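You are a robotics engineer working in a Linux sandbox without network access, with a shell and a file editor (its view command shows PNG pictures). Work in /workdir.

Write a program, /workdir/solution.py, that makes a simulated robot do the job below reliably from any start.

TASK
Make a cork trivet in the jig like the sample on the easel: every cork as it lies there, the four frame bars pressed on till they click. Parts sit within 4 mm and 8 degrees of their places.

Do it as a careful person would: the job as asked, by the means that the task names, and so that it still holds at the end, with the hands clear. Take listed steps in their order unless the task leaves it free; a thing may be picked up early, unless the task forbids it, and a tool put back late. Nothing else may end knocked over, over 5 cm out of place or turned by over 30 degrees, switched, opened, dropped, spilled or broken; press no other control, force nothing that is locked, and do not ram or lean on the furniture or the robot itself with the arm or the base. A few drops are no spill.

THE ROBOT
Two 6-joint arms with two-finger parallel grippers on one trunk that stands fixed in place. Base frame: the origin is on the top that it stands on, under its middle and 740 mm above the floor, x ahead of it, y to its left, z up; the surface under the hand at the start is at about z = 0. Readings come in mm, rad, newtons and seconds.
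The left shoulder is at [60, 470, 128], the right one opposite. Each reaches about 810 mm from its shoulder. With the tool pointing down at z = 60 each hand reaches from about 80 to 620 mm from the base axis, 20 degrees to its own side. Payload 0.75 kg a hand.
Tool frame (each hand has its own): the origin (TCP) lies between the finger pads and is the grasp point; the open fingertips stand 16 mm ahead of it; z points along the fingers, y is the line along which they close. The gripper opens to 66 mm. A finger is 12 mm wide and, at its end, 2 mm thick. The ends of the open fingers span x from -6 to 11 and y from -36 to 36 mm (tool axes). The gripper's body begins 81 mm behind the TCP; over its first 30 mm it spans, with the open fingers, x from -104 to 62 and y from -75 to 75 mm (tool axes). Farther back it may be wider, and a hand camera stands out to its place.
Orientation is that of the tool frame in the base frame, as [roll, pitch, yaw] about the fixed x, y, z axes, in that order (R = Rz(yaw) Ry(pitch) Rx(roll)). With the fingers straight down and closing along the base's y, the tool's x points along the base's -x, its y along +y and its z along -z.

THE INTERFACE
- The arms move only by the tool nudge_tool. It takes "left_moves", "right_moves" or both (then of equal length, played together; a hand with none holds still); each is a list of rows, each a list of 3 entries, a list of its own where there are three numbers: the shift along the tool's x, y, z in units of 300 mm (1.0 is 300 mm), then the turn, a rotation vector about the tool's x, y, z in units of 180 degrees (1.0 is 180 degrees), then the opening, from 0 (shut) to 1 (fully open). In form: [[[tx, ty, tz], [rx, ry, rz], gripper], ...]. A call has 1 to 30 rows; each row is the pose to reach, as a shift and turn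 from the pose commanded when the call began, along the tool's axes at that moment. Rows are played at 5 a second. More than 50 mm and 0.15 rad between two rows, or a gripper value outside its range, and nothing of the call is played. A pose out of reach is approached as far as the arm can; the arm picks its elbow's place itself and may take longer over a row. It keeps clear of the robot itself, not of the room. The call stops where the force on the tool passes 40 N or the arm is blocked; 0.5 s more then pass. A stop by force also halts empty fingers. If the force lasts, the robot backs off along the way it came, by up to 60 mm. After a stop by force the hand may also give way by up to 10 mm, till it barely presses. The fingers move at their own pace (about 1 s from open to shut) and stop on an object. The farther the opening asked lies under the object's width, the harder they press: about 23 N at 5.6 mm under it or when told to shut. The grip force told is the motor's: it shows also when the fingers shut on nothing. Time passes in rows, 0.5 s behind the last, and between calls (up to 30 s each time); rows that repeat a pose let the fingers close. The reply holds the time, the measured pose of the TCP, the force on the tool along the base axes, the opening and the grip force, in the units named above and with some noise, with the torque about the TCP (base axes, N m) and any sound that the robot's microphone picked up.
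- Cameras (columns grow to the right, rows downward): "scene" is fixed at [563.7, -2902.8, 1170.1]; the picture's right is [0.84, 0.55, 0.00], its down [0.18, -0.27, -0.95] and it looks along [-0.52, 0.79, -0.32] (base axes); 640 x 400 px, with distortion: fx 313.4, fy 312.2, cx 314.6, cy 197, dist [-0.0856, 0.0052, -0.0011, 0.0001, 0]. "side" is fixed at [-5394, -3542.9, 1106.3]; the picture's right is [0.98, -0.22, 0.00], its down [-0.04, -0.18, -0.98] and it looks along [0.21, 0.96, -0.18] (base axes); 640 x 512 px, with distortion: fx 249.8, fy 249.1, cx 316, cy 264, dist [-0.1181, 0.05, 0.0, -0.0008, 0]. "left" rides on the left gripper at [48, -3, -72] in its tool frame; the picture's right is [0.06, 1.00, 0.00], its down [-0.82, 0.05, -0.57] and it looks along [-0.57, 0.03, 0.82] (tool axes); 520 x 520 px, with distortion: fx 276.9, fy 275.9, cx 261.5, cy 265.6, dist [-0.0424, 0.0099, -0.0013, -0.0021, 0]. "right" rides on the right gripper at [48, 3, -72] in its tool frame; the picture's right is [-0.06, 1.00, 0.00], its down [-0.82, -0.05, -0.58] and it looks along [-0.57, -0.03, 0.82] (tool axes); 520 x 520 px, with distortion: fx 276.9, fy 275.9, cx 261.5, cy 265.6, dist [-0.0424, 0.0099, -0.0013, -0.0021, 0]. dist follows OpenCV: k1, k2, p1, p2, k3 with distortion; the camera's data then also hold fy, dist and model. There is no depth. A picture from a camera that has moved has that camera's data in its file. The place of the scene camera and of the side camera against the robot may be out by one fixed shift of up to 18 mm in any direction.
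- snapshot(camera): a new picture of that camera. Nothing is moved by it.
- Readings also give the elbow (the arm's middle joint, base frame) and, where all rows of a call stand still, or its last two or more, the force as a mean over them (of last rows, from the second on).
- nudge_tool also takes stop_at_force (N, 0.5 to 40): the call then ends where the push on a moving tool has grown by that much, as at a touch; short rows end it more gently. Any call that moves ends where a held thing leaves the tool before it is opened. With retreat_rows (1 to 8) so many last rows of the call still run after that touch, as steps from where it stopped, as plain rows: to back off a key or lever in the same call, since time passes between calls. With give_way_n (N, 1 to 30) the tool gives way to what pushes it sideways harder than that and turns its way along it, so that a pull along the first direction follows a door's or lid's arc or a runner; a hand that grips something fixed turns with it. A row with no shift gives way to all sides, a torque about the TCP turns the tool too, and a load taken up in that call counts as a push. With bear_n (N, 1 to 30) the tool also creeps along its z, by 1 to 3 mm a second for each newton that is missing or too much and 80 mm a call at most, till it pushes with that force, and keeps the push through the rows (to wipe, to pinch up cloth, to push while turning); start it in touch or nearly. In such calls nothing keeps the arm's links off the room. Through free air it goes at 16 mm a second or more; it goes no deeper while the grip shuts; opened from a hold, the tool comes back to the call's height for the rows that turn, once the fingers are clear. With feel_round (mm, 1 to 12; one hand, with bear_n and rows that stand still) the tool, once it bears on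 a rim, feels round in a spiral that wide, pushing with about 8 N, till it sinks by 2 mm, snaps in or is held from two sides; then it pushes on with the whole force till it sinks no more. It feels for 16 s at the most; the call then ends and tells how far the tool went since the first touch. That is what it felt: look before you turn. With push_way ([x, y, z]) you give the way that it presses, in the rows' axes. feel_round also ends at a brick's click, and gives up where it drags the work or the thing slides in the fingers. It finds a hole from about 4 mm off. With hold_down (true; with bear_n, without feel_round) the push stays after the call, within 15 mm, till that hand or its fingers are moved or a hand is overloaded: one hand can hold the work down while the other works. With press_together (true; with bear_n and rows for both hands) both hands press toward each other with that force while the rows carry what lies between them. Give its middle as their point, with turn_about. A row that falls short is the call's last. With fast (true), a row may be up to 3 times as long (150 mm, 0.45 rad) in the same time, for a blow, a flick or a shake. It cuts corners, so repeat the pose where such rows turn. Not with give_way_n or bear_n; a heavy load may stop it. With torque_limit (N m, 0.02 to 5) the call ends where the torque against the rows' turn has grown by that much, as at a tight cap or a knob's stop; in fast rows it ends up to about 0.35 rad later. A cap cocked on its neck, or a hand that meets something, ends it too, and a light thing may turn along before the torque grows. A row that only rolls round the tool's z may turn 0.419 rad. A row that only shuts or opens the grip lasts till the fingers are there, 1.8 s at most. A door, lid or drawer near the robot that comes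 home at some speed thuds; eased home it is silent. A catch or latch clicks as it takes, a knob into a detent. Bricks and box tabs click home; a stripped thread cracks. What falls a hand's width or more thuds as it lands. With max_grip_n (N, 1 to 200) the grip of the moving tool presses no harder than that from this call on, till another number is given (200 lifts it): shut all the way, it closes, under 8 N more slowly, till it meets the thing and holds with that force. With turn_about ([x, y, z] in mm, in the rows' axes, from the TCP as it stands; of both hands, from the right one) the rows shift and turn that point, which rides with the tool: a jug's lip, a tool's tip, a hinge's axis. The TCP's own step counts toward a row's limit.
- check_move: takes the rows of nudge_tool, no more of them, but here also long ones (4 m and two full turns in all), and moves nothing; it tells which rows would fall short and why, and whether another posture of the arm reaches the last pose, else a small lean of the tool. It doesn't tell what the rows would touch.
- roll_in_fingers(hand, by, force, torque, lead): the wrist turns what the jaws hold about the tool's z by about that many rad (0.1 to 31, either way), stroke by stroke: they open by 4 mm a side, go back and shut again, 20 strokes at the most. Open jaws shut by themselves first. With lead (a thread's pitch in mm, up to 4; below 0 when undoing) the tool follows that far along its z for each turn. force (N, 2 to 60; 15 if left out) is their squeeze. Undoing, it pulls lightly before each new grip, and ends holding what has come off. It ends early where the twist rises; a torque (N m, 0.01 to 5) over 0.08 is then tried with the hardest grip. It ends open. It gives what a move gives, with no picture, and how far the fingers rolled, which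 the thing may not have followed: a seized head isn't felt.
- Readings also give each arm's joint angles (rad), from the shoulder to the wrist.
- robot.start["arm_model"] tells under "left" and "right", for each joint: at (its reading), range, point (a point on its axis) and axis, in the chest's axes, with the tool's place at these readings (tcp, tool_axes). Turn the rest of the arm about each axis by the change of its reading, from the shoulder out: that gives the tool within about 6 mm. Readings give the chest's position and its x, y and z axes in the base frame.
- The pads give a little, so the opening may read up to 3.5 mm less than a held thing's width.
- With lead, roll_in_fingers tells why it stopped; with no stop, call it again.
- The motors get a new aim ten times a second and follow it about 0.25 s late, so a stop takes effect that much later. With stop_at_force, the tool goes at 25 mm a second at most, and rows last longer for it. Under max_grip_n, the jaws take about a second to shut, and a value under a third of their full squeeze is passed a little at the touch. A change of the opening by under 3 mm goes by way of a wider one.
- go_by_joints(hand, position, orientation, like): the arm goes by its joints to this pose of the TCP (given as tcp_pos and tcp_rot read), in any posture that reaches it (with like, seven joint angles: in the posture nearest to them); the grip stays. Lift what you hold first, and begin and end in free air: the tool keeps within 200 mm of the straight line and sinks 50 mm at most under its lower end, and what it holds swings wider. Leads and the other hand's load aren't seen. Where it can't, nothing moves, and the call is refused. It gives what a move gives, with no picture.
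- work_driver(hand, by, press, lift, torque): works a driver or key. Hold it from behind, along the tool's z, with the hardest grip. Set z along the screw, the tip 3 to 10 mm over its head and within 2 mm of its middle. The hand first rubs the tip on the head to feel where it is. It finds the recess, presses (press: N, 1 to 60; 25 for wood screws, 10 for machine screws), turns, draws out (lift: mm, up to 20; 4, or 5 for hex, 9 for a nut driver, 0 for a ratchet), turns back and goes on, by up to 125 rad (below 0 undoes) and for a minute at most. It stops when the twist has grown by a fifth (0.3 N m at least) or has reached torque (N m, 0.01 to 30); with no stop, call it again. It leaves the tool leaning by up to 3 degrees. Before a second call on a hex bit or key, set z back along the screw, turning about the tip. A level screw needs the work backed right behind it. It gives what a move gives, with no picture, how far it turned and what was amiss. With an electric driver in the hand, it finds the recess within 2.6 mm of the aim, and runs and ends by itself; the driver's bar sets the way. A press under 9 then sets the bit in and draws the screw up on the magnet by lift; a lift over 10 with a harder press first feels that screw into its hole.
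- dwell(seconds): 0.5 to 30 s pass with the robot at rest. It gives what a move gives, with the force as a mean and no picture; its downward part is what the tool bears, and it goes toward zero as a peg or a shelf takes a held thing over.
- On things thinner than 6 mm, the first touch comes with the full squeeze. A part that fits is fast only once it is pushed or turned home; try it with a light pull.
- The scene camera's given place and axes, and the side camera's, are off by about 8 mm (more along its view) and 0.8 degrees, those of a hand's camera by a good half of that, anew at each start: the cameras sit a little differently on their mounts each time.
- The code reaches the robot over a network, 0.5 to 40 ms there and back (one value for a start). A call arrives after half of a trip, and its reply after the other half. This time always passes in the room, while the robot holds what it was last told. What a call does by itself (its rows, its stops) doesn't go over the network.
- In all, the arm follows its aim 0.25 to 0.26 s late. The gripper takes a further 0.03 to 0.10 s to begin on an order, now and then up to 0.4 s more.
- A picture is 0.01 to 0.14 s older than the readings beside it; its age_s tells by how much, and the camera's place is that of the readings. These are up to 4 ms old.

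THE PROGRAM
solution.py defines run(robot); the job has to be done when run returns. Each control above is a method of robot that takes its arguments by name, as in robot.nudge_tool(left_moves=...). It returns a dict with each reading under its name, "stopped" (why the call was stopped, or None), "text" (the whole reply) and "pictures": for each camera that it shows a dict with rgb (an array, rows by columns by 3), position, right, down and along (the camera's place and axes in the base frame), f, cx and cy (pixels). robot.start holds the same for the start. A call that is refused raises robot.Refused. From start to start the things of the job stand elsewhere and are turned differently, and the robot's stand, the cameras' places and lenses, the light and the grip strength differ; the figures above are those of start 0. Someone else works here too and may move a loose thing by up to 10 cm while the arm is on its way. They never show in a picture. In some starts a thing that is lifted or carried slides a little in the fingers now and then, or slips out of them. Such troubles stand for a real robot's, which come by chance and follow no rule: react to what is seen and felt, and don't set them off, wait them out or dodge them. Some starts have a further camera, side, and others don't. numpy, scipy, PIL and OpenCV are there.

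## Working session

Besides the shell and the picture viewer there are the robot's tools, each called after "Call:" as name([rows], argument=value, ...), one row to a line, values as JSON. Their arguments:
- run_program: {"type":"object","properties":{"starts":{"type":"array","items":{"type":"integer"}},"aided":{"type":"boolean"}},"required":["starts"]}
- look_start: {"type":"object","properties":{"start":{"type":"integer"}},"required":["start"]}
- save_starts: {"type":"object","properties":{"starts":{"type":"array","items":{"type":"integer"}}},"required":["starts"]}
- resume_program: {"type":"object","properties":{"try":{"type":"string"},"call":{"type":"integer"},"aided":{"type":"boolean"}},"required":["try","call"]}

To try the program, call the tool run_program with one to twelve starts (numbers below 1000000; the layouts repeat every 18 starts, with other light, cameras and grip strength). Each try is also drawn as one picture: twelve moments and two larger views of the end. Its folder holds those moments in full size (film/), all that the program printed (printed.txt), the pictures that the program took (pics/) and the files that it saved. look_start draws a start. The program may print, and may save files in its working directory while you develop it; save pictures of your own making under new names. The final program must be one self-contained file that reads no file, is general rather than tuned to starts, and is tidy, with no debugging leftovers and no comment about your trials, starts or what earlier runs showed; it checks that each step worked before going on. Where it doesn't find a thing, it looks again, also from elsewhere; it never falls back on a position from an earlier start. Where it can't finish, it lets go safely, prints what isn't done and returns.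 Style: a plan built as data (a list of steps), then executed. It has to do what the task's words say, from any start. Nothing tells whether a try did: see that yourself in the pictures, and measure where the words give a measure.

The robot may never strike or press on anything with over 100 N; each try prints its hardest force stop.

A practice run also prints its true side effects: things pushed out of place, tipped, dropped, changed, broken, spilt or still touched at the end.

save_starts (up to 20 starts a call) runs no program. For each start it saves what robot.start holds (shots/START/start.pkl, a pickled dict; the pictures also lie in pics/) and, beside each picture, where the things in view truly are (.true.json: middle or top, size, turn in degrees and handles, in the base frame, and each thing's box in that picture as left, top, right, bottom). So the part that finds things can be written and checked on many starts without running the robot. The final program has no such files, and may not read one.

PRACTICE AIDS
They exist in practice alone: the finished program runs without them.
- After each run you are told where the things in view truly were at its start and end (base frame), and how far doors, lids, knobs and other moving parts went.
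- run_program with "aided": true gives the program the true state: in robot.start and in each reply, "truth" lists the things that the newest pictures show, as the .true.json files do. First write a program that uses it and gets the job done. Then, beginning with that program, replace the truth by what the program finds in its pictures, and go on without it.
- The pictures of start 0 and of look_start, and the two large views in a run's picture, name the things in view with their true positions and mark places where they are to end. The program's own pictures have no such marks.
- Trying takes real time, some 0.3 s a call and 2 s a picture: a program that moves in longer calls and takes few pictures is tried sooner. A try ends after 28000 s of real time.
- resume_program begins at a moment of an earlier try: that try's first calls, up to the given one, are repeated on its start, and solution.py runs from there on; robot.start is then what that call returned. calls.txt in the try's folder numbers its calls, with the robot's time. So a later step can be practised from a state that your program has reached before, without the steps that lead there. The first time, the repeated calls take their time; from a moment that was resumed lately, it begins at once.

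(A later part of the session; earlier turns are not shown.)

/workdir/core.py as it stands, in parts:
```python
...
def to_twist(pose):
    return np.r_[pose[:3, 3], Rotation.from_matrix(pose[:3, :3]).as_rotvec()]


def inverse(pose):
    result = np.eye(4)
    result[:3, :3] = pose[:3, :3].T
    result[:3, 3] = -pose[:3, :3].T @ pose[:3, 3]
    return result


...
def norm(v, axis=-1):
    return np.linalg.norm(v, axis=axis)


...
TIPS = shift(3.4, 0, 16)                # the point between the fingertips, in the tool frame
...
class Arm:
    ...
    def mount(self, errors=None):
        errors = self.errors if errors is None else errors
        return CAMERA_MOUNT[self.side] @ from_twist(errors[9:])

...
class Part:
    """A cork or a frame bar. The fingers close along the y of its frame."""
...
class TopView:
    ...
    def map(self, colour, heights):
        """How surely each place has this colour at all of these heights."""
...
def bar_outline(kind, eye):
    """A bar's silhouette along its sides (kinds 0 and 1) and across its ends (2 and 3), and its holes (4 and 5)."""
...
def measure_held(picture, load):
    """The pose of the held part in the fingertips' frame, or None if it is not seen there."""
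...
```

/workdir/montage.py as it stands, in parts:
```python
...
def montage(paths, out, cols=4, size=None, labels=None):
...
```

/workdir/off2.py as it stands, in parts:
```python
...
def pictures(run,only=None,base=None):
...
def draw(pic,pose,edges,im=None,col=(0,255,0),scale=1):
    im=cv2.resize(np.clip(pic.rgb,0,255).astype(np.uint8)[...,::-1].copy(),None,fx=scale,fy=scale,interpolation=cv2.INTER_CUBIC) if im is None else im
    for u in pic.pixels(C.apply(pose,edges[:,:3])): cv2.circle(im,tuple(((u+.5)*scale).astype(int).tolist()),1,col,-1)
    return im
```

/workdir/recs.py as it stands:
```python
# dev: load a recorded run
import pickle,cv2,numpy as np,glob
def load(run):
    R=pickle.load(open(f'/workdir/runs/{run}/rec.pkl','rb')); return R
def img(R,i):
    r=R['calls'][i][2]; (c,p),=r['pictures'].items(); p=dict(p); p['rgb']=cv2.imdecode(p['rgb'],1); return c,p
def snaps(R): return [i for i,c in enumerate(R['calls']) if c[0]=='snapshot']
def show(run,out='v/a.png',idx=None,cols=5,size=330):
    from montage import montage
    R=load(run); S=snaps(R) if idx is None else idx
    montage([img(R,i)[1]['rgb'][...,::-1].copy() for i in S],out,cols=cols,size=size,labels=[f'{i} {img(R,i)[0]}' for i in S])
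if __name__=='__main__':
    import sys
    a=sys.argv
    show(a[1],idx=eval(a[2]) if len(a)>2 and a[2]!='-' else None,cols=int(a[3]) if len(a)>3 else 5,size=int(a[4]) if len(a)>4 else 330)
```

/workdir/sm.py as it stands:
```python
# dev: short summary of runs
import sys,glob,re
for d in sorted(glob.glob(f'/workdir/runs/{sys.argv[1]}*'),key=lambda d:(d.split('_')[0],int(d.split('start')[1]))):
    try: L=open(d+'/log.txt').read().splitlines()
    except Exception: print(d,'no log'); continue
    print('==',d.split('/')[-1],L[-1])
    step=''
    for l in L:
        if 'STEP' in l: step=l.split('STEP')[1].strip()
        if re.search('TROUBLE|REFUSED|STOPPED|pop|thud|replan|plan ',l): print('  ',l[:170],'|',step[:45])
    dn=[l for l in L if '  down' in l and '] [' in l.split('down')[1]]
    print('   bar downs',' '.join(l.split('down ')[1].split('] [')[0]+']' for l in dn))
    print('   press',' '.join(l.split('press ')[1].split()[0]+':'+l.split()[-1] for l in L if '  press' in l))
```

Call:
run_program(starts=[0,2,3,5,6,7,11,13,14,15,16,17], aided=true)

```text
start 0: the simulator could not run this start; take another

start 2: the program did not end by itself; ended at 72 s after 44 calls; force stops 0; side effects: none; picture: runs/021_start2/film.png
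truly, at the start (base frame, mm): pale cork middle [263.0, 235.0, 18.0], turned 0.0 degrees; red cork middle [277.0, -154.0, 18.0], turned 19.0 degrees; pale cork middle [263.0, 299.0, 18.0], turned 0.0 degrees; pale cork middle [263.0, 363.0, 18.0], turned 0.0 degrees; red cork middle [256.0, -94.0, 18.0], turned 19.0 degrees; pale cork middle [262.0, 427.0, 18.0], turned 0.0 degrees; pale cork middle [207.0, 235.0, 18.0], turned 0.0 degrees; red cork middle [224.0, -173.0, 18.0], turned 19.0 degrees; pale cork middle [207.0, 299.0, 18.0], turned 0.0 degrees; pale cork middle [207.0, 363.0, 18.0], turned 0.0 degrees; red cork middle [203.0, -112.0, 18.0], turned 19.0 degrees; pale cork middle [206.0, 427.0, 18.0], turned 0.0 degrees; gold capped cork middle [155.0, -314.0, 14.0], turned -134.0 degrees; long frame bar middle [472.0, 269.0, 8.0], turned 65.0 degrees; long frame bar middle [430.0, 445.0, 8.0], turned -109.0 degrees; short frame bar middle [352.0, -150.0, 8.0], turned 12.0 degrees
truly, at the end (base frame, mm): pale cork middle [263.0, 235.0, 18.0], turned 0.0 degrees; red cork middle [277.0, -154.0, 18.0], turned 19.0 degrees; pale cork middle [263.0, 299.0, 18.0], turned 0.0 degrees; pale cork middle [263.0, 363.0, 18.0], turned 0.0 degrees; red cork middle [256.0, -94.0, 18.0], turned 19.0 degrees; pale cork middle [262.0, 427.0, 18.0], turned 0.0 degrees; pale cork middle [207.0, 235.0, 18.0], turned 0.0 degrees; red cork middle [224.0, -173.0, 18.0], turned 19.0 degrees; pale cork middle [207.0, 299.0, 18.0], turned 0.0 degrees; pale cork middle [207.0, 363.0, 18.0], turned 0.0 degrees; red cork middle [203.0, -112.0, 18.0], turned 19.0 degrees; pale cork middle [206.0, 427.0, 18.0], turned 0.0 degrees; gold capped cork middle [155.0, -314.0,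 14.0], turned -134.0 degrees; long frame bar middle [472.0, 269.0, 8.0], turned 65.0 degrees; long frame bar middle [430.0, 445.0, 8.0], turned -109.0 degrees; short frame bar middle [352.0, -150.0, 8.0], turned 12.0 degrees

start 3: the program ran to its end; ended at 816 s after 498 calls; force stops 0; side effects: none; picture: runs/021_start3/film.png
truly, at the start (base frame, mm): pale cork middle [233.0, 286.0, 18.0], turned -7.0 degrees; red cork middle [332.0, -212.0, 18.0], turned -31.0 degrees; pale cork middle [241.0, 349.0, 18.0], turned -7.0 degrees; pale cork middle [249.0, 413.0, 18.0], turned -7.0 degrees; red cork middle [365.0, -157.0, 18.0], turned -31.0 degrees; pale cork middle [258.0, 476.0, 18.0], turned -7.0 degrees; pale cork middle [178.0, 293.0, 18.0], turned -7.0 degrees; red cork middle [284.0, -183.0, 18.0], turned -31.0 degrees; pale cork middle [186.0, 356.0, 18.0], turned -7.0 degrees; pale cork middle [194.0, 420.0, 18.0], turned -7.0 degrees; red cork middle [317.0, -128.0, 18.0], turned -31.0 degrees; pale cork middle [202.0, 483.0, 18.0], turned -7.0 degrees; gold capped cork middle [112.0, 66.0, 14.0], turned 77.0 degrees; long frame bar middle [345.0, 438.0, 8.0], turned -93.0 degrees; long frame bar middle [532.0, 349.0, 8.0], turned 59.0 degrees; short frame bar middle [355.0, -47.0, 8.0], turned -85.0 degrees
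truly, at the end (base frame, mm): pale cork middle [368.0, 137.0, 20.0], turned 180.0 degrees; red cork middle [358.0, 77.0, 20.0], turned 90.0 degrees; pale cork middle [274.0, 62.0, 20.0], turned -180.0 degrees; pale cork middle [318.0, 137.0, 20.0], turned 0.0 degrees; red cork middle [284.0, 122.0, 20.0], turned 90.0 degrees; pale cork middle [323.0, 62.0, 20.0], turned -180.0 degrees; pale cork middle [284.0, 147.0, 20.0], turned -90.0 degrees; red cork middle [298.0, 63.0, 20.0], turned 0.0 degrees; pale cork middle [358.0, 52.0, 20.0], turned -90.0 degrees; pale cork middle [283.0, 98.0, 20.0], turned -90.0 degrees; red cork middle [343.0, 137.0, 20.0], turned 0.0 degrees; pale cork middle [358.0, 102.0, 20.0], turned -90.0 degrees; gold capped cork middle [322.0, 99.0, 22.0], turned 1.0 degrees; long frame bar middle [252.0, 99.0, 16.0], turned 90.0 degrees; long frame bar middle [390.0, 99.0, 16.0], turned -90.0 degrees; short frame bar middle [321.0, 168.0, 16.0], turned -90.0 degrees
Trouble with hearing each bar click: only 3 have clicked.
The trivet is finished.

start 5: the simulator could not run this start; take another

start 6: the simulator could not run this start; take another

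start 7: the simulator could not run this start; take another

start 11: the program ran to its end; ended at 870 s after 498 calls; force stops 0; side effects: none; picture: runs/021_start11/film.png
truly, at the start (base frame, mm): pale cork middle [236.0, 113.0, 18.0], turned -8.0 degrees; red cork middle [342.0, -320.0, 18.0], turned 4.0 degrees; pale cork middle [244.0, 176.0, 18.0], turned -8.0 degrees; pale cork middle [253.0, 240.0, 18.0], turned -8.0 degrees; red cork middle [337.0, -256.0, 18.0], turned 4.0 degrees; pale cork middle [262.0, 303.0, 18.0], turned -8.0 degrees; pale cork middle [180.0, 120.0, 18.0], turned -8.0 degrees; red cork middle [286.0, -324.0, 18.0], turned 4.0 degrees; red cork middle [281.0, -260.0, 18.0], turned 4.0 degrees; gold capped cork middle [612.0, -315.0, 14.0], turned 61.0 degrees; long frame bar middle [405.0, 261.0, 8.0], turned -103.0 degrees; long frame bar middle [469.0, 278.0, 8.0], turned 90.0 degrees; short frame bar middle [403.0, -405.0, 8.0], turned -9.0 degrees; short frame bar middle [541.0, -242.0, 8.0], turned -14.0 degrees; cork rest middle [222.0, 212.0, 5.0], turned -98.0 degrees; trivet board middle [320.0, -50.0, 12.0], turned -90.0 degrees
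truly, at the end (base frame, mm): pale cork middle [367.0, -12.0, 20.0], turned 0.0 degrees; red cork middle [359.0, -72.0, 20.0], turned -90.0 degrees; pale cork middle [274.0, -87.0, 20.0], turned 0.0 degrees; pale cork middle [318.0, -12.0, 20.0], turned 0.0 degrees; red cork middle [343.0, -12.0, 20.0], turned 0.0 degrees; pale cork middle [322.0, -87.0, 20.0], turned -180.0 degrees; pale cork middle [283.0, -3.0, 20.0], turned 90.0 degrees; red cork middle [297.0, -87.0, 20.0], turned 0.0 degrees; pale cork middle [359.0, -97.0, 20.0], turned -90.0 degrees; pale cork middle [283.0, -51.0, 20.0], turned -90.0 degrees; red cork middle [283.0, -27.0, 20.0], turned -90.0 degrees; pale cork middle [359.0, -48.0, 20.0], turned -90.0 degrees; gold capped cork middle [323.0, -48.0, 22.0], turned 76.0 degrees; long frame bar middle [390.0, -49.0, 16.0], turned -90.0 degrees; long frame bar middle [252.0, -49.0, 16.0], turned -90.0 degrees; short frame bar middle [321.0, 20.0, 16.0], turned -90.0 degrees
The trivet is finished.

start 13: the program did not end by itself; ended at 71 s after 44 calls; force stops 0; side effects: none; picture: runs/021_start13/film.png
truly, at the start (base frame, mm): pale cork middle [293.0, 234.0, 18.0], turned -11.0 degrees; red cork middle [408.0, -238.0, 18.0], turned 21.0 degrees; pale cork middle [305.0, 297.0, 18.0], turned -11.0 degrees; pale cork middle [318.0, 359.0, 18.0], turned -11.0 degrees; red cork middle [385.0, -178.0, 18.0], turned 21.0 degrees; pale cork middle [330.0, 422.0, 18.0], turned -11.0 degrees; pale cork middle [238.0, 245.0, 18.0], turned -11.0 degrees; red cork middle [355.0, -257.0, 18.0], turned 21.0 degrees; pale cork middle [250.0, 307.0, 18.0], turned -11.0 degrees; pale cork middle [263.0, 370.0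, 18.0], turned -11.0 degrees; red cork middle [333.0, -197.0, 18.0], turned 21.0 degrees; pale cork middle [275.0, 433.0, 18.0], turned -11.0 degrees; gold capped cork middle [491.0, -158.0, 14.0], turned 60.0 degrees; long frame bar middle [469.0, 230.0, 8.0], turned -56.0 degrees; long frame bar middle [603.0, 350.0, 8.0], turned 15.0 degrees; short frame bar middle [295.0, -352.0, 8.0], turned -118.0 degrees
truly, at the end (base frame, mm): red cork middle [408.0, -238.0, 18.0], turned 21.0 degrees; red cork middle [385.0, -178.0, 18.0], turned 21.0 degrees; red cork middle [355.0, -257.0, 18.0], turned 21.0 degrees; red cork middle [333.0, -197.0, 18.0], turned 21.0 degrees; gold capped cork middle [491.0, -158.0, 14.0], turned 60.0 degrees; long frame bar middle [469.0, 230.0, 8.0], turned -56.0 degrees; long frame bar middle [603.0, 350.0, 8.0], turned 15.0 degrees; short frame bar middle [295.0, -352.0, 8.0], turned -118.0 degrees; short frame bar middle [277.0, -95.0, 8.0], turned -73.0 degrees; trivet board middle [320.0, 50.0, 12.0], turned -90.0 degrees; sample trivet middle [558.0, 0.0, 98.0], turned -117.0 degrees; cork rest middle [371.0, -217.0, 5.0], turned -69.0 degrees; cork rest middle [285.0, 333.0, 5.0], turned -101.0 degrees

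start 14: the program ran to its end; ended at 2057 s after 998 calls; force stops 3, the hardest at 46 N; side effects: none; picture: runs/021_start14/film.png
truly, at the start (base frame, mm): pale cork middle [345.0, 151.0, 18.0], turned 4.0 degrees; red cork middle [243.0, -284.0, 18.0], turned -16.0 degrees; pale cork middle [341.0, 215.0, 18.0], turned 4.0 degrees; pale cork middle [336.0, 279.0, 18.0], turned 4.0 degrees; red cork middle [261.0, -222.0, 18.0], turned -16.0 degrees; pale cork middle [332.0, 343.0, 18.0], turned 4.0 degrees; gold capped cork middle [369.0, -161.0, 14.0], turned -42.0 degrees; long frame bar middle [413.0, 225.0, 8.0], turned -86.0 degrees; long frame bar middle [622.0, 214.0, 8.0], turned 136.0 degrees; short frame bar middle [399.0, -413.0, 8.0], turned -39.0 degrees; short frame bar middle [554.0, -215.0, 8.0], turned 179.0 degrees; trivet board middle [320.0, 0.0, 12.0], turned -90.0 degrees; cork rest middle [311.0, 245.0, 5.0], turned -86.0 degrees; cork rest middle [226.0, -245.0, 5.0], turned -106.0 degrees; sample trivet middle [575.0, 10.0, 98.0], turned -81.0 degrees
truly, at the end (base frame, mm): pale cork middle [358.0, 0.0, 20.0], turned -90.0 degrees; red cork middle [298.0, -37.0, 20.0], turned 0.0 degrees; pale cork middle [367.0, 37.0, 20.0], turned -180.0 degrees; pale cork middle [358.0, -47.0, 20.0], turned -90.0 degrees; red cork middle [358.0, -23.0, 20.0], turned -90.0 degrees; pale cork middle [284.0, -2.0, 20.0], turned -90.0 degrees; pale cork middle [323.0, -37.0, 20.0], turned 0.0 degrees; red cork middle [284.0, 23.0, 20.0], turned -90.0 degrees; pale cork middle [284.0, 46.0, 20.0], turned 90.0 degrees; pale cork middle [273.0, -37.0, 20.0], turned 0.0 degrees; red cork middle [343.0, 36.0, 20.0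], turned 1.0 degrees; pale cork middle [318.0, 36.0, 20.0], turned 0.0 degrees; gold capped cork middle [321.0, 0.0, 22.0], turned -55.0 degrees; long frame bar middle [390.0, -1.0, 16.0], turned -90.0 degrees; long frame bar middle [252.0, -18.0, 31.0], turned -90.0 degrees; short frame bar middle [321.0, 68.0, 16.0], turned -90.0 degrees
Trouble with hearing each bar click: only 3 have clicked.
Trouble with pressing the near bar home: the left arm fell short: stopped in row 8 (left hand): the force on the tool passed its limit at 46 N (the readings are from after the stop); the commanded pose is now the measured one.
Trouble with hearing each bar click: only 3 have clicked.
Trouble with pressing the near bar home: the left arm fell short: stopped in row 7 (left hand): the force on the tool passed its limit at 44 N (the readings are from after the stop); the commanded pose is now the measured one.
Trouble with pressing the near bar home: the left arm fell short: stopped in row 8 (left hand): the force on the tool passed its limit at 40 N (the readings are from after the stop); the commanded pose is now the measured one.
Trouble with hearing each bar click: only 3 have clicked.
Trouble with hearing each bar click: only 3 have clicked.
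Trouble with hearing each bar click: only 3 have clicked.
Trouble with checking the trivet: to be done again: setting the near bar on its pegs.
Trouble with setting the near bar on its pegs: no such part is to be found.
Trouble with setting the near bar on its pegs: no such part is to be found.
Trouble with setting the near bar on its pegs: no such part is to be found.
Trouble with setting the near bar on its pegs: no such part is to be found.
Not done: setting the near bar on its pegs; pressing the near bar home; hearing each bar click.

start 15: the simulator could not run this start; take another

start 16: the simulator could not run this start; take another

start 17: the simulator could not run this start; take another
```

```bash
cd /workdir; free -g; nproc; cat /sys/fs/cgroup/memory.max /sys/fs/cgroup/memory.peak /sys/fs/cgroup/memory.events 2>/dev/null; df -h /workdir | tail -1; du -sh runs; ls runs/021_start2 runs/021_start0 2>&1; cat runs/021_start2/printed.txt; tail -3 runs/021_start2/calls.txt;  python sm.py 021 | cut -c1-200
```

```text
               total        used        free      shared  buff/cache   available
Mem:               3           0           3           0           0           3
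Swap:              0           0           0
2
/dev/vda        252G  2.9G   79G   4% /
1.4G	runs
runs/021_start0:
pics
printed.txt
solution.py

runs/021_start2:
calls.txt
film
film.png
pics
printed.txt
solution.py
42 68.7 s snapshot
43 72.1 s nudge_tool
44 72.2 s snapshot
/workdir/runs/021_start0 no log
/workdir/runs/021_start2 no log
== 021_start3 [497 816s] real 1753.35 cpu 82.95
   [43 69s] plan rrrrppppppppgssllllss [320.51  96.78] [556.  56.] | finding the jig, the sample and the parts Non
   [458 745s] TEXT heard: pop | pressing the left bar home short
   [458 745s] TROUBLE only 3 have clicked | hearing each bar click None
   bar downs [ 0.04 -0.38 11.79] [-0.39  0.78  9.32] [ 0.86  1.23 13.21] [ 0.15  0.01 10.29]
   press 8:1 8:2 8:3 8:4 8:3 16:3 8:3 16:3 8:3 16:3 8:4
/workdir/runs/021_start5 no log
/workdir/runs/021_start6 no log
/workdir/runs/021_start7 no log
== 021_start11 [497 870s] real 1694.18 cpu 85.61
   [43 102s] plan rrrrppppppppgssllllss [319.78 -49.96] [518. -48.] | finding the jig, the sample and the parts Non
   bar downs [-0.38  0.63 10.73] [-0.57 -0.55 12.23] [ 1.58  1.06 14.15] [-0.09 -0.28 10.11] [ 0.99 -0.32  9.4 ]
   press 8:1 8:2 8:3 8:4
/workdir/runs/021_start13 no log
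== 021_start14 [997 2057s] real 3302.65 cpu 358.24
   [43 102s] plan rrrrppppppppgssllllss [317.15   0.71] [558.   8.] | finding the jig, the sample and the parts Non
   [512 865s] TROUBLE only 3 have clicked | hearing each bar click None
   [518 876s] TEXT heard: pop, pop, pop | pressing the near bar home long
   [519 878s] STOPPED stopped in row 8 (left hand): the force on the tool passed its limit at 46 N (the readings are from after the stop); the commanded pose is now the meas | pressing the near bar ho
   [519 878s] TROUBLE the left arm fell short: stopped in row 8 (left hand): the force on the tool passed its limit at 46 N (the readings are from after the stop); the comma | pressing the near bar ho
   [548 930s] TROUBLE only 3 have clicked | hearing each bar click None
   [555 942s] TEXT heard: pop | pressing the near bar home long
   [556 944s] STOPPED stopped in row 7 (left hand): the force on the tool passed its limit at 44 N (the readings are from after the stop); the commanded pose is now the meas | pressing the near bar ho
   [556 944s] TEXT heard: pop, pop | pressing the near bar home long
   [556 944s] TROUBLE the left arm fell short: stopped in row 7 (left hand): the force on the tool passed its limit at 44 N (the readings are from after the stop); the comma | pressing the near bar ho
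   [565 959s] STOPPED stopped in row 8 (left hand): the force on the tool passed its limit at 40 N (the readings are from after the stop); the commanded pose is now the meas | pressing the near bar ho
   [565 959s] TROUBLE the left arm fell short: stopped in row 8 (left hand): the force on the tool passed its limit at 40 N (the readings are from after the stop); the comma | pressing the near bar ho
   [590 1002s] TROUBLE only 3 have clicked | hearing each bar click None
   [617 1049s] TROUBLE only 3 have clicked | hearing each bar click None
   [642 1094s] TROUBLE only 3 have clicked | hearing each bar click None
   [654 1117s] TROUBLE to be done again: setting the near bar on its pegs | checking the trivet None
   [737 1348s] TROUBLE no such part is to be found | setting the near bar on its pegs long
   [821 1574s] TROUBLE no such part is to be found | setting the near bar on its pegs long
   [905 1803s] TROUBLE no such part is to be found | setting the near bar on its pegs long
   [989 2032s] TROUBLE no such part is to be found | setting the near bar on its pegs long
   bar downs [ 0.55  1.39 14.67] [ 0.29 -1.32 12.27] [-0.15 -0.22  8.91] [-1.13  1.18 10.92] [-0.68  0.05 13.02] [-0.16 -0.39 12.11]
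   press 8:0 16:0 8:1 8:2 8:3 8:0 8:0 16:0 8:1 8:2 8:3 8:2 8:0 8:1 8:2 8:3 8:3 16:3 8:3 16:3 8:3 16:3 8:3 16:3 8:3 16:3 8:3 16:3
/workdir/runs/021_start15 no log
/workdir/runs/021_start16 no log
/workdir/runs/021_start17 no log
```

```bash
cd /workdir && awk '/setting the near bar/{f=1} f{print}' runs/021_start14/log.txt | grep -v settle | head -52 | cut -c1-180; python - <<'E'
from recs import *
R=load('021_start14')
print([i for i in snaps(R) if 425<i<525])
E
```

```text
[432 733s] STEP setting the near bar on its pegs long
[445 752s]   noted l(619,215)79
[445 752s]   move left 0.82 True [619.   215.04   8.  ] 0.79
[448 762s]   measure long 1 [1.   1.   1.   1.   1.   0.21] [ 3.05  0.4   1.41 -0.   -0.   -0.02]
[450 765s]   measure long 5 [1.   1.   1.   1.   1.   0.14] [ 0.15  0.09  0.47 -0.   -0.   -0.  ]
[452 769s]   gripped 16.60 [ 0.21  0.75 -0.19]
[454 771s]   measure long 18 [0.98 1.   0.   1.   1.   1.  ] [-1.85 -0.04  0.74  0.   -0.01 -0.  ]
[457 779s]   measure long 3 [0.94 0.98 1.   0.58 0.29 1.  ] [ 2.55 -0.11  0.27  0.    0.03  0.  ]
[457 779s]   board 53 23 [ 0.82  0.39  1.25  0.   -0.   -0.  ] [12.45 20.05]
[460 782s]   measure long 2 [0.98 1.   0.58 1.   0.86 1.  ] [-3.05  0.08 -0.22 -0.01 -0.02 -0.  ]
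[460 782s]   board 23 1 [-0.    0.15  0.06  0.    0.    0.  ] [ 0.01 19.13]
[463 787s]   down [-0.68  0.05 13.02] [3.2, -8.7, 12.6]
[465 788s]   measure long 1 [0.82 1.   0.5  1.   0.71 0.71] [-0.2   0.   -0.25 -0.01  0.01  0.  ]
[465 788s]   bar at [-0.96 -0.1  12.68 -0.01  0.01  0.  ] 13.33
[468 792s]   measure long 3 [0.96 0.98 1.   0.75 0.29 1.  ] [ 2.94  0.01 -0.5  -0.    0.01  0.  ]
[468 792s]   board 53 22 [ 0.9  -0.31  1.37  0.   -0.   -0.  ] [12.38 20.57]
[473 798s]   measure long 18 [0.96 1.   1.   1.   0.14 1.  ] [ 0.13  0.05 -0.41 -0.   -0.01 -0.  ]
[473 798s]   board 22 1 [-0.    0.64  0.02 -0.   -0.    0.  ] [ 0.02 17.89]
[477 804s]   down [-0.16 -0.39 12.11] [0.6, -0.8, 7.9]
[479 805s]   measure long 18 [0.89 1.   1.   1.   0.07 0.93] [-0.05  0.03  0.02  0.   -0.01 -0.  ]
[479 805s]   bar at [-0.06 -0.05 11.7  -0.   -0.   -0.  ] 11.85
[484 811s]   board 39 85 [ 0.07 -0.38  1.74 -0.   -0.01 -0.  ] [15.33 19.86]
[484 811s]   measure long 1 [0.05 1.   1.   0.08 0.57 0.  ] [-0.47 -0.35  2.9   0.   -0.   -0.  ]
[486 815s]   board 28 101 [ 0.66  0.87  0.92  0.   -0.01  0.  ] [12.25 12.26]
[486 815s]   measure long 1 [0.78 0.83 0.   1.   0.14 0.71] [ 0.44 -0.7   5.74  0.   -0.02  0.  ]
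[486 815s]   sits setting the near bar on its pegs [ 0.44 -0.7   5.74  0.   -0.02  0.  ]
[486 815s] STEP pressing the near bar home long
[488 818s]   board 32 100 [ 0.09  1.92  0.51  0.   -0.01  0.  ] [13.21 14.31]
[492 826s]   press 8 [ 1.78 -1.51 12.79] [1.3, -1.6, 30.3] 0
[493 828s]   press 16 [ 1.81 -2.98 12.64] [-5.6, 15.8, 33.9] 0
[494 830s] STEP pressing the far bar home long
[496 832s]   board 0 85 [ 0.67 -1.03  1.09 -0.    0.    0.  ] [14.22 15.31]
[499 839s] TEXT heard: snap
[499 839s]   press 8 [ 0.07 -0.35 -0.66] [5.5, -9.9, 19.0] 1
[500 842s] STEP pressing the right bar home short
[502 844s]   board 0 68 [-0.17 -0.53  0.05  0.    0.    0.  ] [ 8.94 13.49]
[505 851s] TEXT heard: snap
[505 851s]   press 8 [ 1.72 -1.7   0.55] [4.5, -10.0, 16.3] 2
[506 853s] STEP pressing the left bar home short
[508 855s]   board 34 72 [ 0.82  0.51 -1.04  0.   -0.    0.  ] [ 8.63 12.87]
[511 863s] TEXT heard: snap
[511 863s]   press 8 [-0.5  -0.04 -0.32] [-2.3, 1.1, 18.6] 3
[512 865s] STEP hearing each bar click None
[512 865s] TROUBLE only 3 have clicked
[513 866s] STEP pressing the near bar home long
[515 868s]   board 41 91 [ 0.87  0.76 -0.95  0.   -0.01  0.01] [12.63 19.82]
[518 876s] TEXT heard: pop, pop, pop
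[518 876s]   press 8 [ 0.5  -0.59 14.18] [-0.2, 0.3, 33.0] 0
[519 878s] STOPPED stopped in row 8 (left hand): the force on the tool passed its limit at 46 N (the readings are from after the stop); the commanded pose is now the measured one
[519 878s] TROUBLE the left arm fell short: stopped in row 8 (left hand): the force on the tool passed its limit at 46 N (the readings are from after the stop); the commanded pose 
[520 880s] STEP pressing the near bar home long
[523 882s]   board 36 43 [ 1.09  0.91 -0.25  0.    0.    0.  ] [14.24  8.57]
[427, 432, 434, 436, 438, 441, 443, 445, 448, 450, 454, 457, 460, 465, 468, 473, 479, 484, 486, 488, 496, 502, 508, 515, 523]
```

```bash
cd /workdir && python recs.py 021_start14 "[465,473,479,484,486,488,515,523]" 4 480; python - <<'E'
from recs import *
R=load('021_start14')
for i in (465,473,479,484,486,488,496,515,523):
    for t in R['calls'][i][2]['truth']:
        if 'long' in t['name']: 
            p=[v for k,v in t.items() if k in('middle_mm','position','pos','middle')] or t
            print(i,{k:v for k,v in t.items() if k not in ('name','box','size','size_mm')} ) if abs(list(t.values())[1][0]-252)<40 or 1 else 0
E
```

```text
465 {'centre': [390.0, 0.0, 17.0], 'yaw': -90.0, 'tilt': 0, 'foot_top_z': [9.0, 25.0]}
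465 {'centre': [252.0, -1.0, 31.0], 'yaw': -90.0, 'tilt': 1, 'foot_top_z': [21.0, 40.0]}
473 {'centre': [390.0, 0.0, 17.0], 'yaw': -90.0, 'tilt': 0, 'foot_top_z': [9.0, 25.0]}
473 {'centre': [245.0, -3.0, 37.0], 'yaw': -90.0, 'tilt': 1, 'foot_top_z': [28.0, 45.0]}
479 {'centre': [390.0, 0.0, 17.0], 'yaw': -90.0, 'tilt': 0, 'foot_top_z': [9.0, 25.0]}
479 {'centre': [252.0, -3.0, 31.0], 'yaw': -90.0, 'tilt': 0, 'foot_top_z': [23.0, 39.0]}
484 {'centre': [390.0, 0.0, 17.0], 'yaw': -90.0, 'tilt': 0, 'foot_top_z': [9.0, 25.0]}
484 {'centre': [252.0, -3.0, 31.0], 'yaw': -90.0, 'tilt': 0, 'foot_top_z': [23.0, 39.0]}
486 {'centre': [390.0, 0.0, 17.0], 'yaw': -90.0, 'tilt': 0, 'foot_top_z': [9.0, 25.0]}
486 {'centre': [252.0, -3.0, 31.0], 'yaw': -90.0, 'tilt': 0, 'foot_top_z': [23.0, 39.0]}
488 {'centre': [390.0, 0.0, 17.0], 'yaw': -90.0, 'tilt': 0, 'foot_top_z': [9.0, 25.0]}
488 {'centre': [252.0, -3.0, 31.0], 'yaw': -90.0, 'tilt': 0, 'foot_top_z': [23.0, 39.0]}
496 {'centre': [390.0, -1.0, 17.0], 'yaw': -90.0, 'tilt': 0, 'foot_top_z': [9.0, 25.0]}
515 {'centre': [390.0, -1.0, 16.0], 'yaw': -90.0, 'tilt': 0, 'foot_top_z': [8.0, 24.0]}
515 {'centre': [252.0, -6.0, 31.0], 'yaw': -90.0, 'tilt': 0, 'foot_top_z': [23.0, 39.0]}
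523 {'centre': [390.0, -1.0, 16.0], 'yaw': -90.0, 'tilt': 0, 'foot_top_z': [8.0, 24.0]}
523 {'centre': [252.0, -9.0, 31.0], 'yaw': -90.0, 'tilt': 0, 'foot_top_z': [23.0, 39.0]}
```

View /workdir/v/a.png

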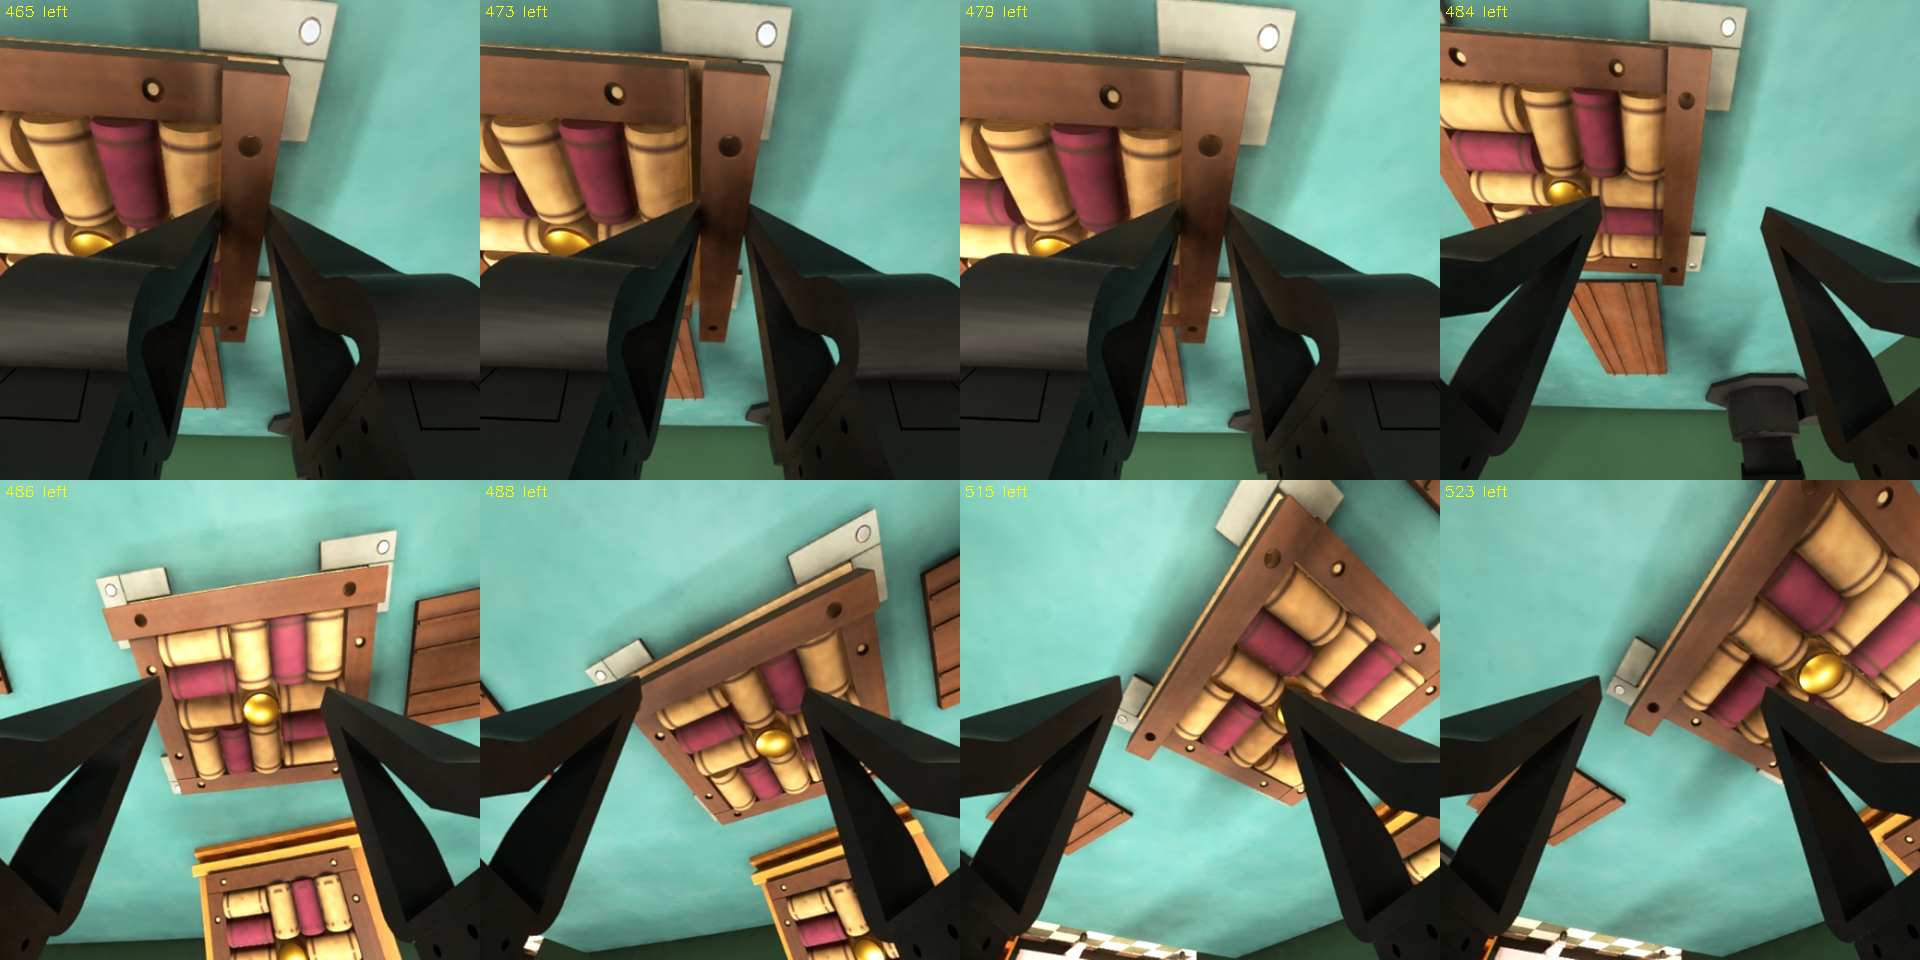

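```bash
cd /workdir && cat > u1.py <<'E'
# dev: parts that moved while far from both hands
import sys,glob,numpy as np
from recs import *
for d in sorted(sum([glob.glob(f'runs/{p}*') for p in sys.argv[1:]],[])):
    try: R=load(d[5:])
    except Exception: continue
    known={}; out=[]
    hands=[]
    for i,(n,k,r) in enumerate(R['calls']):
        if not isinstance(r,dict): continue
        if 'left_tcp_pos' in r: hands=[np.array(r[s+'_tcp_pos']) for s in('left','right')]
        if n!='snapshot': continue
        for t in r.get('truth',[]):
            if 'centre' not in t: continue
            c=np.array(t['centre']); L=known.setdefault(t['name'],[])
            if not any(np.linalg.norm(c-o)<4 for o in L):
                if i>60 and min(np.linalg.norm(h-c) for h in hands)>0 and c[2]<19 and not (abs(c[2]-16.5)<1.6 and 'bar' in t['name']): out.append((i,t['name'],c.tolist(),t.get('tilt')))
                L.append(c)
    print(d,out)
E
python u1.py 019 020 021; grep -n -B3 -A3 "pop" runs/021_start3/log.txt | cut -c1-160; python - <<'E'
from recs import *
R=load('021_start3')
print(R['calls'][458][2]['text'][:900])
print(R['calls'][43][2]['truth'][:2])
E
```

```text
runs/019_start8 []
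runs/020_start0 [(262, 'pale cork', [157.0, 7.0, 12.0], 90), (352, 'cork rest', [241.0, 230.0, 5.0], 0)]
runs/020_start1 [(207, 'pale cork', [356.0, 282.0, 18.0], 90), (361, 'short frame bar', [136.0, 80.0, 8.0], 0), (475, 'long frame bar', [103.0, 158.0, 8.0], 0), (490, 'long frame bar', [92.0, 120.0, 8.0], 0)]
runs/020_start10 [(264, 'pale cork', [158.0, 11.0, 12.0], 90)]
runs/020_start12 []
runs/020_start4 [(62, 'red cork', [130.0, -22.0, 12.0], 90), (62, 'gold capped cork', [201.0, -33.0, 14.0], 0), (227, 'pale cork', [289.0, 386.0, 18.0], 90), (238, 'cork rest', [314.0, 351.0, 5.0], 0), (245, 'pale cork', [295.0, 450.0, 18.0], 90), (343, 'short frame bar', [157.0, -47.0, 8.0], 0)]
runs/020_start9 [(64, 'red cork', [137.0, 102.0, 12.0], 90), (66, 'red cork', [82.0, 132.0, 12.0], 90), (404, 'short frame bar', [176.0, 8.0, 8.0], 0)]
runs/021_start11 [(276, 'pale cork', [179.0, 10.0, 12.0], 90)]
runs/021_start14 []
runs/021_start3 []
431-[456 740s]     settle 1 [-0.07  0.07 -0.93]
432-[457 743s] TEXT heard: snap
433-[457 743s]   press 8 [0.14 0.19 0.37] [1.2, -1.3, 23.1] 4
434:[458 745s] TEXT heard: pop
435-[458 745s] STEP hearing each bar click None
436-[458 745s] TROUBLE only 3 have clicked
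437-[459 746s] STEP pressing the near bar home long
clock: 745.1
left_tcp_pos: [323.0, 174.2, 86.9]
left_tcp_rot: [-3.131, 0.071, -2.126]
left_ft_force: [0.4, 1.1, -7.4]
left_ft_torque: [-0.3, -0.15, -0.02]
left_opening: 0.2
left_finger_force: 24.4
left_joint angles: [0.88, 0.22, 0.0, 1.768, -0.077, 1.168, 1.925]
left_elbow: [137.3, 374.3, 408.1]
right_tcp_pos: [334.4, -400.4, 304.0]
right_tcp_rot: [3.14, 0.032, 3.117]
right_ft_force: [0.3, 0.1, -0.1]
right_ft_torque: [0.01, 0.0, 0.0]
right_opening: 66.0
right_finger_force: 0.1
right_joint angles: [0.253, -0.244, 0.0, 1.58, -0.007, 1.775, 0.276]
right_elbow: [45.1, -472.2, 433.2]
left joints allow a turn about the tool's z of: [4.887, -1.047]
chest position: [0.1, 0.1, 127.9]
chest axes: [[1.0, 0.0, 0.0], [0.0, 1.0, 0.0], [0.0, 0.0, 1.0]]
heard: pop
[{'name': 'pale cork', 'centre': [233.0, 286.0, 18.0], 'size': [24.0, 24.0, 44.0], 'yaw': -7.0, 'tilt': 90, 'foot_top_z': [5.0, 30.0]}, {'name': 'red cork', 'centre': [332.0, -212.0, 18.0], 'size': [24.0, 24.0, 44.0], 'yaw': -31.0, 'tilt': 90, 'foot_top_z': [5.0, 30.0]}]
```

```bash
cd /workdir && for r in 020_start4 020_start9 020_start12 020_start10 021_start3 021_start11 021_start14; do echo == $r; grep -E "noted|move " runs/$r/log.txt | awk '/noted/{print substr($0,1,330); n=2; next} n>0{print; n--}' | head -12; done
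```

```text
== 020_start4
[43 72s]   noted l(151,338)83 r(418,-184)79 l(517,374)78 p(346,455)75 p(289,458)74 p(286,395)73 s(532,-265)72 r(364,-166)71 r(397,-244)70 p(277,263)66 r(343,-229)66 p(334,260)66 s(445,-403)65 g(181,23)65 p(280,329)64 p(343,389)64 p(337,326)62
[43 72s]   move right 0.35 False [ 364.   -166.01   18.  ] 0.71
[59 106s]   move left 0.44 True [132. -16.  12.] 1.00
[297 429s]   noted g(201,-27)96
[297 429s]   move left 0.02 True [201.   -27.01  13.5 ] 0.96
[321 456s]   move right 0.03 False [ 532.   -265.01    8.  ] 0.72
== 020_start9
[43 72s]   noted p(301,408)83 l(436,327)82 g(466,-69)80 p(247,423)80 s(274,-429)79 p(247,222)77 s(559,-162)77 p(229,360)75 p(193,237)75 p(265,282)72 p(283,345)72 p(211,300)69 r(316,-216)67 r(262,-204)65 r(328,-150)63 l(574,234)62 r(271,-141)58
[43 72s]   move right 0.04 False [ 328.   -149.71   18.  ] 0.63
[61 107s]   move left 0.11 True [180.  56.  12.] 1.00
[64 116s]   noted r(158,96)83 g(240,-14)56
[64 116s]   move left 0.14 True [158.  96.  18.] 0.83
[66 121s]   noted g(176,216)49
[66 121s]   move left 1.53 True [ 271.   -140.71   18.  ] 0.58
[92 156s]   move right 0.32 True [ 262.   -203.71   18.  ] 0.65
[145 225s]   noted r(86,132)95 p(250,222)70 p(264,288)58
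[147 230s]   noted r(88,132)93
[147 230s]   move left 0.13 True [ 88. 132.  18.] 0.93
[171 264s]   move left 0.12 True [250. 222.  18.] 0.70
== 020_start12
[43 75s]   noted g(76,-340)81 p(202,359)80 l(391,185)79 p(136,176)76 r(184,-238)75 l(397,365)75 p(256,338)74 r(154,-157)72 s(280,-358)72 p(232,278)72 r(208,-178)72 s(352,-205)69 p(181,296)67 r(130,-217)67 p(211,215)64 p(187,155)63 p(157,236)63
[43 75s]   move right 0.10 True [ 154.   -156.53   18.  ] 0.72
[64 109s]   move right 0.06 True [ 208.   -177.53   18.  ] 0.72
== 020_start10
[43 71s]   noted g(481,-393)88 l(457,294)81 r(370,-258)76 r(370,-321)76 r(316,-324)72 s(478,-267)70 r(313,-258)69 p(244,339)65 s(130,-279)63 p(247,276)61 p(253,210)59 p(304,279)59 p(259,144)59 p(310,216)58 p(298,345)57 p(313,147)54 l(574,144)51
[43 71s]   move right 0.07 True [ 370.  -258.2   18. ] 0.76
[64 105s]   move right 0.04 True [ 313.  -258.2   18. ] 0.69
== 021_start3
[43 69s]   noted p(253,415)84 p(262,481)83 p(196,424)79 p(244,349)77 p(187,358)77 l(346,436)77 l(535,343)76 g(112,64)74 p(205,490)73 s(505,-251)71 r(328,-215)62 p(178,292)62 r(361,-161)61 p(235,283)60 r(313,-131)59 r(280,-185)58 s(352,-53)57
[43 69s]   move left 1.11 True [ 313.   -130.56   18.  ] 0.59
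[65 135s]   move right 0.66 True [ 361.   -160.56   18.  ] 0.61
== 021_start11
[43 102s]   noted g(610,-313)92 l(406,260)79 p(238,113)78 p(181,119)77 l(469,278)77 r(343,-322)77 r(283,-262)76 r(286,-325)75 s(541,-244)73 r(340,-259)73 s(403,-403)72 p(190,185)69 p(244,179)69 p(253,242)63 p(196,248)63 p(262,305)62 p(208,314)61
[43 102s]   move right 0.07 True [ 340.   -259.11   18.  ] 0.73
[64 177s]   move right 0.04 True [ 283.   -262.11   18.  ] 0.76
[344 619s]   noted l(525,-260)55
[344 619s]   move right 0.09 True [ 403.   -403.11    8.  ] 0.72
[372 660s]   noted s(517,-294)94
[374 666s]   noted l(521,-276)55
[374 666s]   move right 0.12 True [ 517.   -294.11    8.  ] 0.94
[400 701s]   move left 0.98 True [406.   259.89   8.  ] 0.79
== 021_start14
[43 102s]   noted p(271,341)69 p(277,275)66 l(406,227)64 p(280,212)63 p(328,347)62 s(397,-412)62 p(334,281)62 r(184,-271)61 r(202,-208)61 r(238,-286)59 p(337,215)57 g(364,-160)56 r(256,-223)55 p(283,146)54 p(340,149)51 s(550,-214)49
[43 102s]   move right 0.47 True [ 202.   -207.96   18.  ] 0.61
[66 184s]   move right 0.05 True [ 184.   -270.96   18.  ] 0.61
[445 752s]   noted l(619,215)79
[445 752s]   move left 0.82 True [619.   215.04   8.  ] 0.79
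[657 1121s]   noted s(244,-187)51
[659 1127s]   noted s(316,133)61 s(246,-191)49
[661 1133s]   noted 
[663 1139s]   noted 
[676 1159s]   noted 
[678 1167s]   noted 
[680 1173s]   noted 
```

```bash
cd /workdir && cat > u2.py <<'E'
import sys
from off2 import *
from core import *
from montage import montage
import core
run=sys.argv[1]; idx=eval(sys.argv[2])
R,arms,P=pictures(run,only=idx); ims=[]
for i in idx:
    pic=P[i]; n=pic.notes['held']; load_=Part(n['kind'],n['guess'])
    pose=measure_held(pic,load_); tips=inverse(pic.arm.mount())@TIPS
    print(i,to_twist(pose))
    cam=tips@pose; im=draw(pic,cam,bar_outline(n['kind'],inverse(cam)[:3,3]),scale=3)
    ims.append(im[100:760,520:1100][...,::-1].copy())
montage(ims,'v/a.png',cols=len(ims) if len(ims)<5 else 4,size=480,labels=list(map(str,idx)))
E
python u2.py 021_start14 "[454,457,460,465,468,473,479]"; cat montage.py | head -20
```

```text
454 [-27.57  -0.04   5.95   0.01  -3.01   0.  ]
457 [-30.13  -0.16   6.03   0.    -2.98   0.01]
460 [-27.09  -0.08   5.74   0.    -3.    -0.  ]
465 [-26.85  -0.07   5.95   0.    -2.99  -0.01]
468 [-29.68  -0.07   6.88  -0.    -2.98  -0.02]
473 [-29.74  -0.02   7.31   0.    -2.98  -0.02]
479 [-29.69   0.     7.28   0.    -2.99  -0.02]
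import sys, cv2, numpy as np
def montage(paths, out, cols=4, size=None, labels=None):
    ims=[cv2.imread(p) if isinstance(p,str) else p for p in paths]
    if size: ims=[cv2.resize(i,(size,int(size*i.shape[0]/i.shape[1])),interpolation=cv2.INTER_AREA if size<i.shape[1] else cv2.INTER_CUBIC) for i in ims]
    h=max(i.shape[0] for i in ims); w=max(i.shape[1] for i in ims)
    rows=(len(ims)+cols-1)//cols
    M=np.zeros((rows*h,cols*w,3),np.uint8)
    for k,i in enumerate(ims):
        i=i.copy()
        if labels: cv2.putText(i,str(labels[k]),(4,16),0,0.5,(0,255,255),1)
        M[k//cols*h:k//cols*h+i.shape[0],k%cols*w:k%cols*w+i.shape[1]]=i
    cv2.imwrite(out,M)
```

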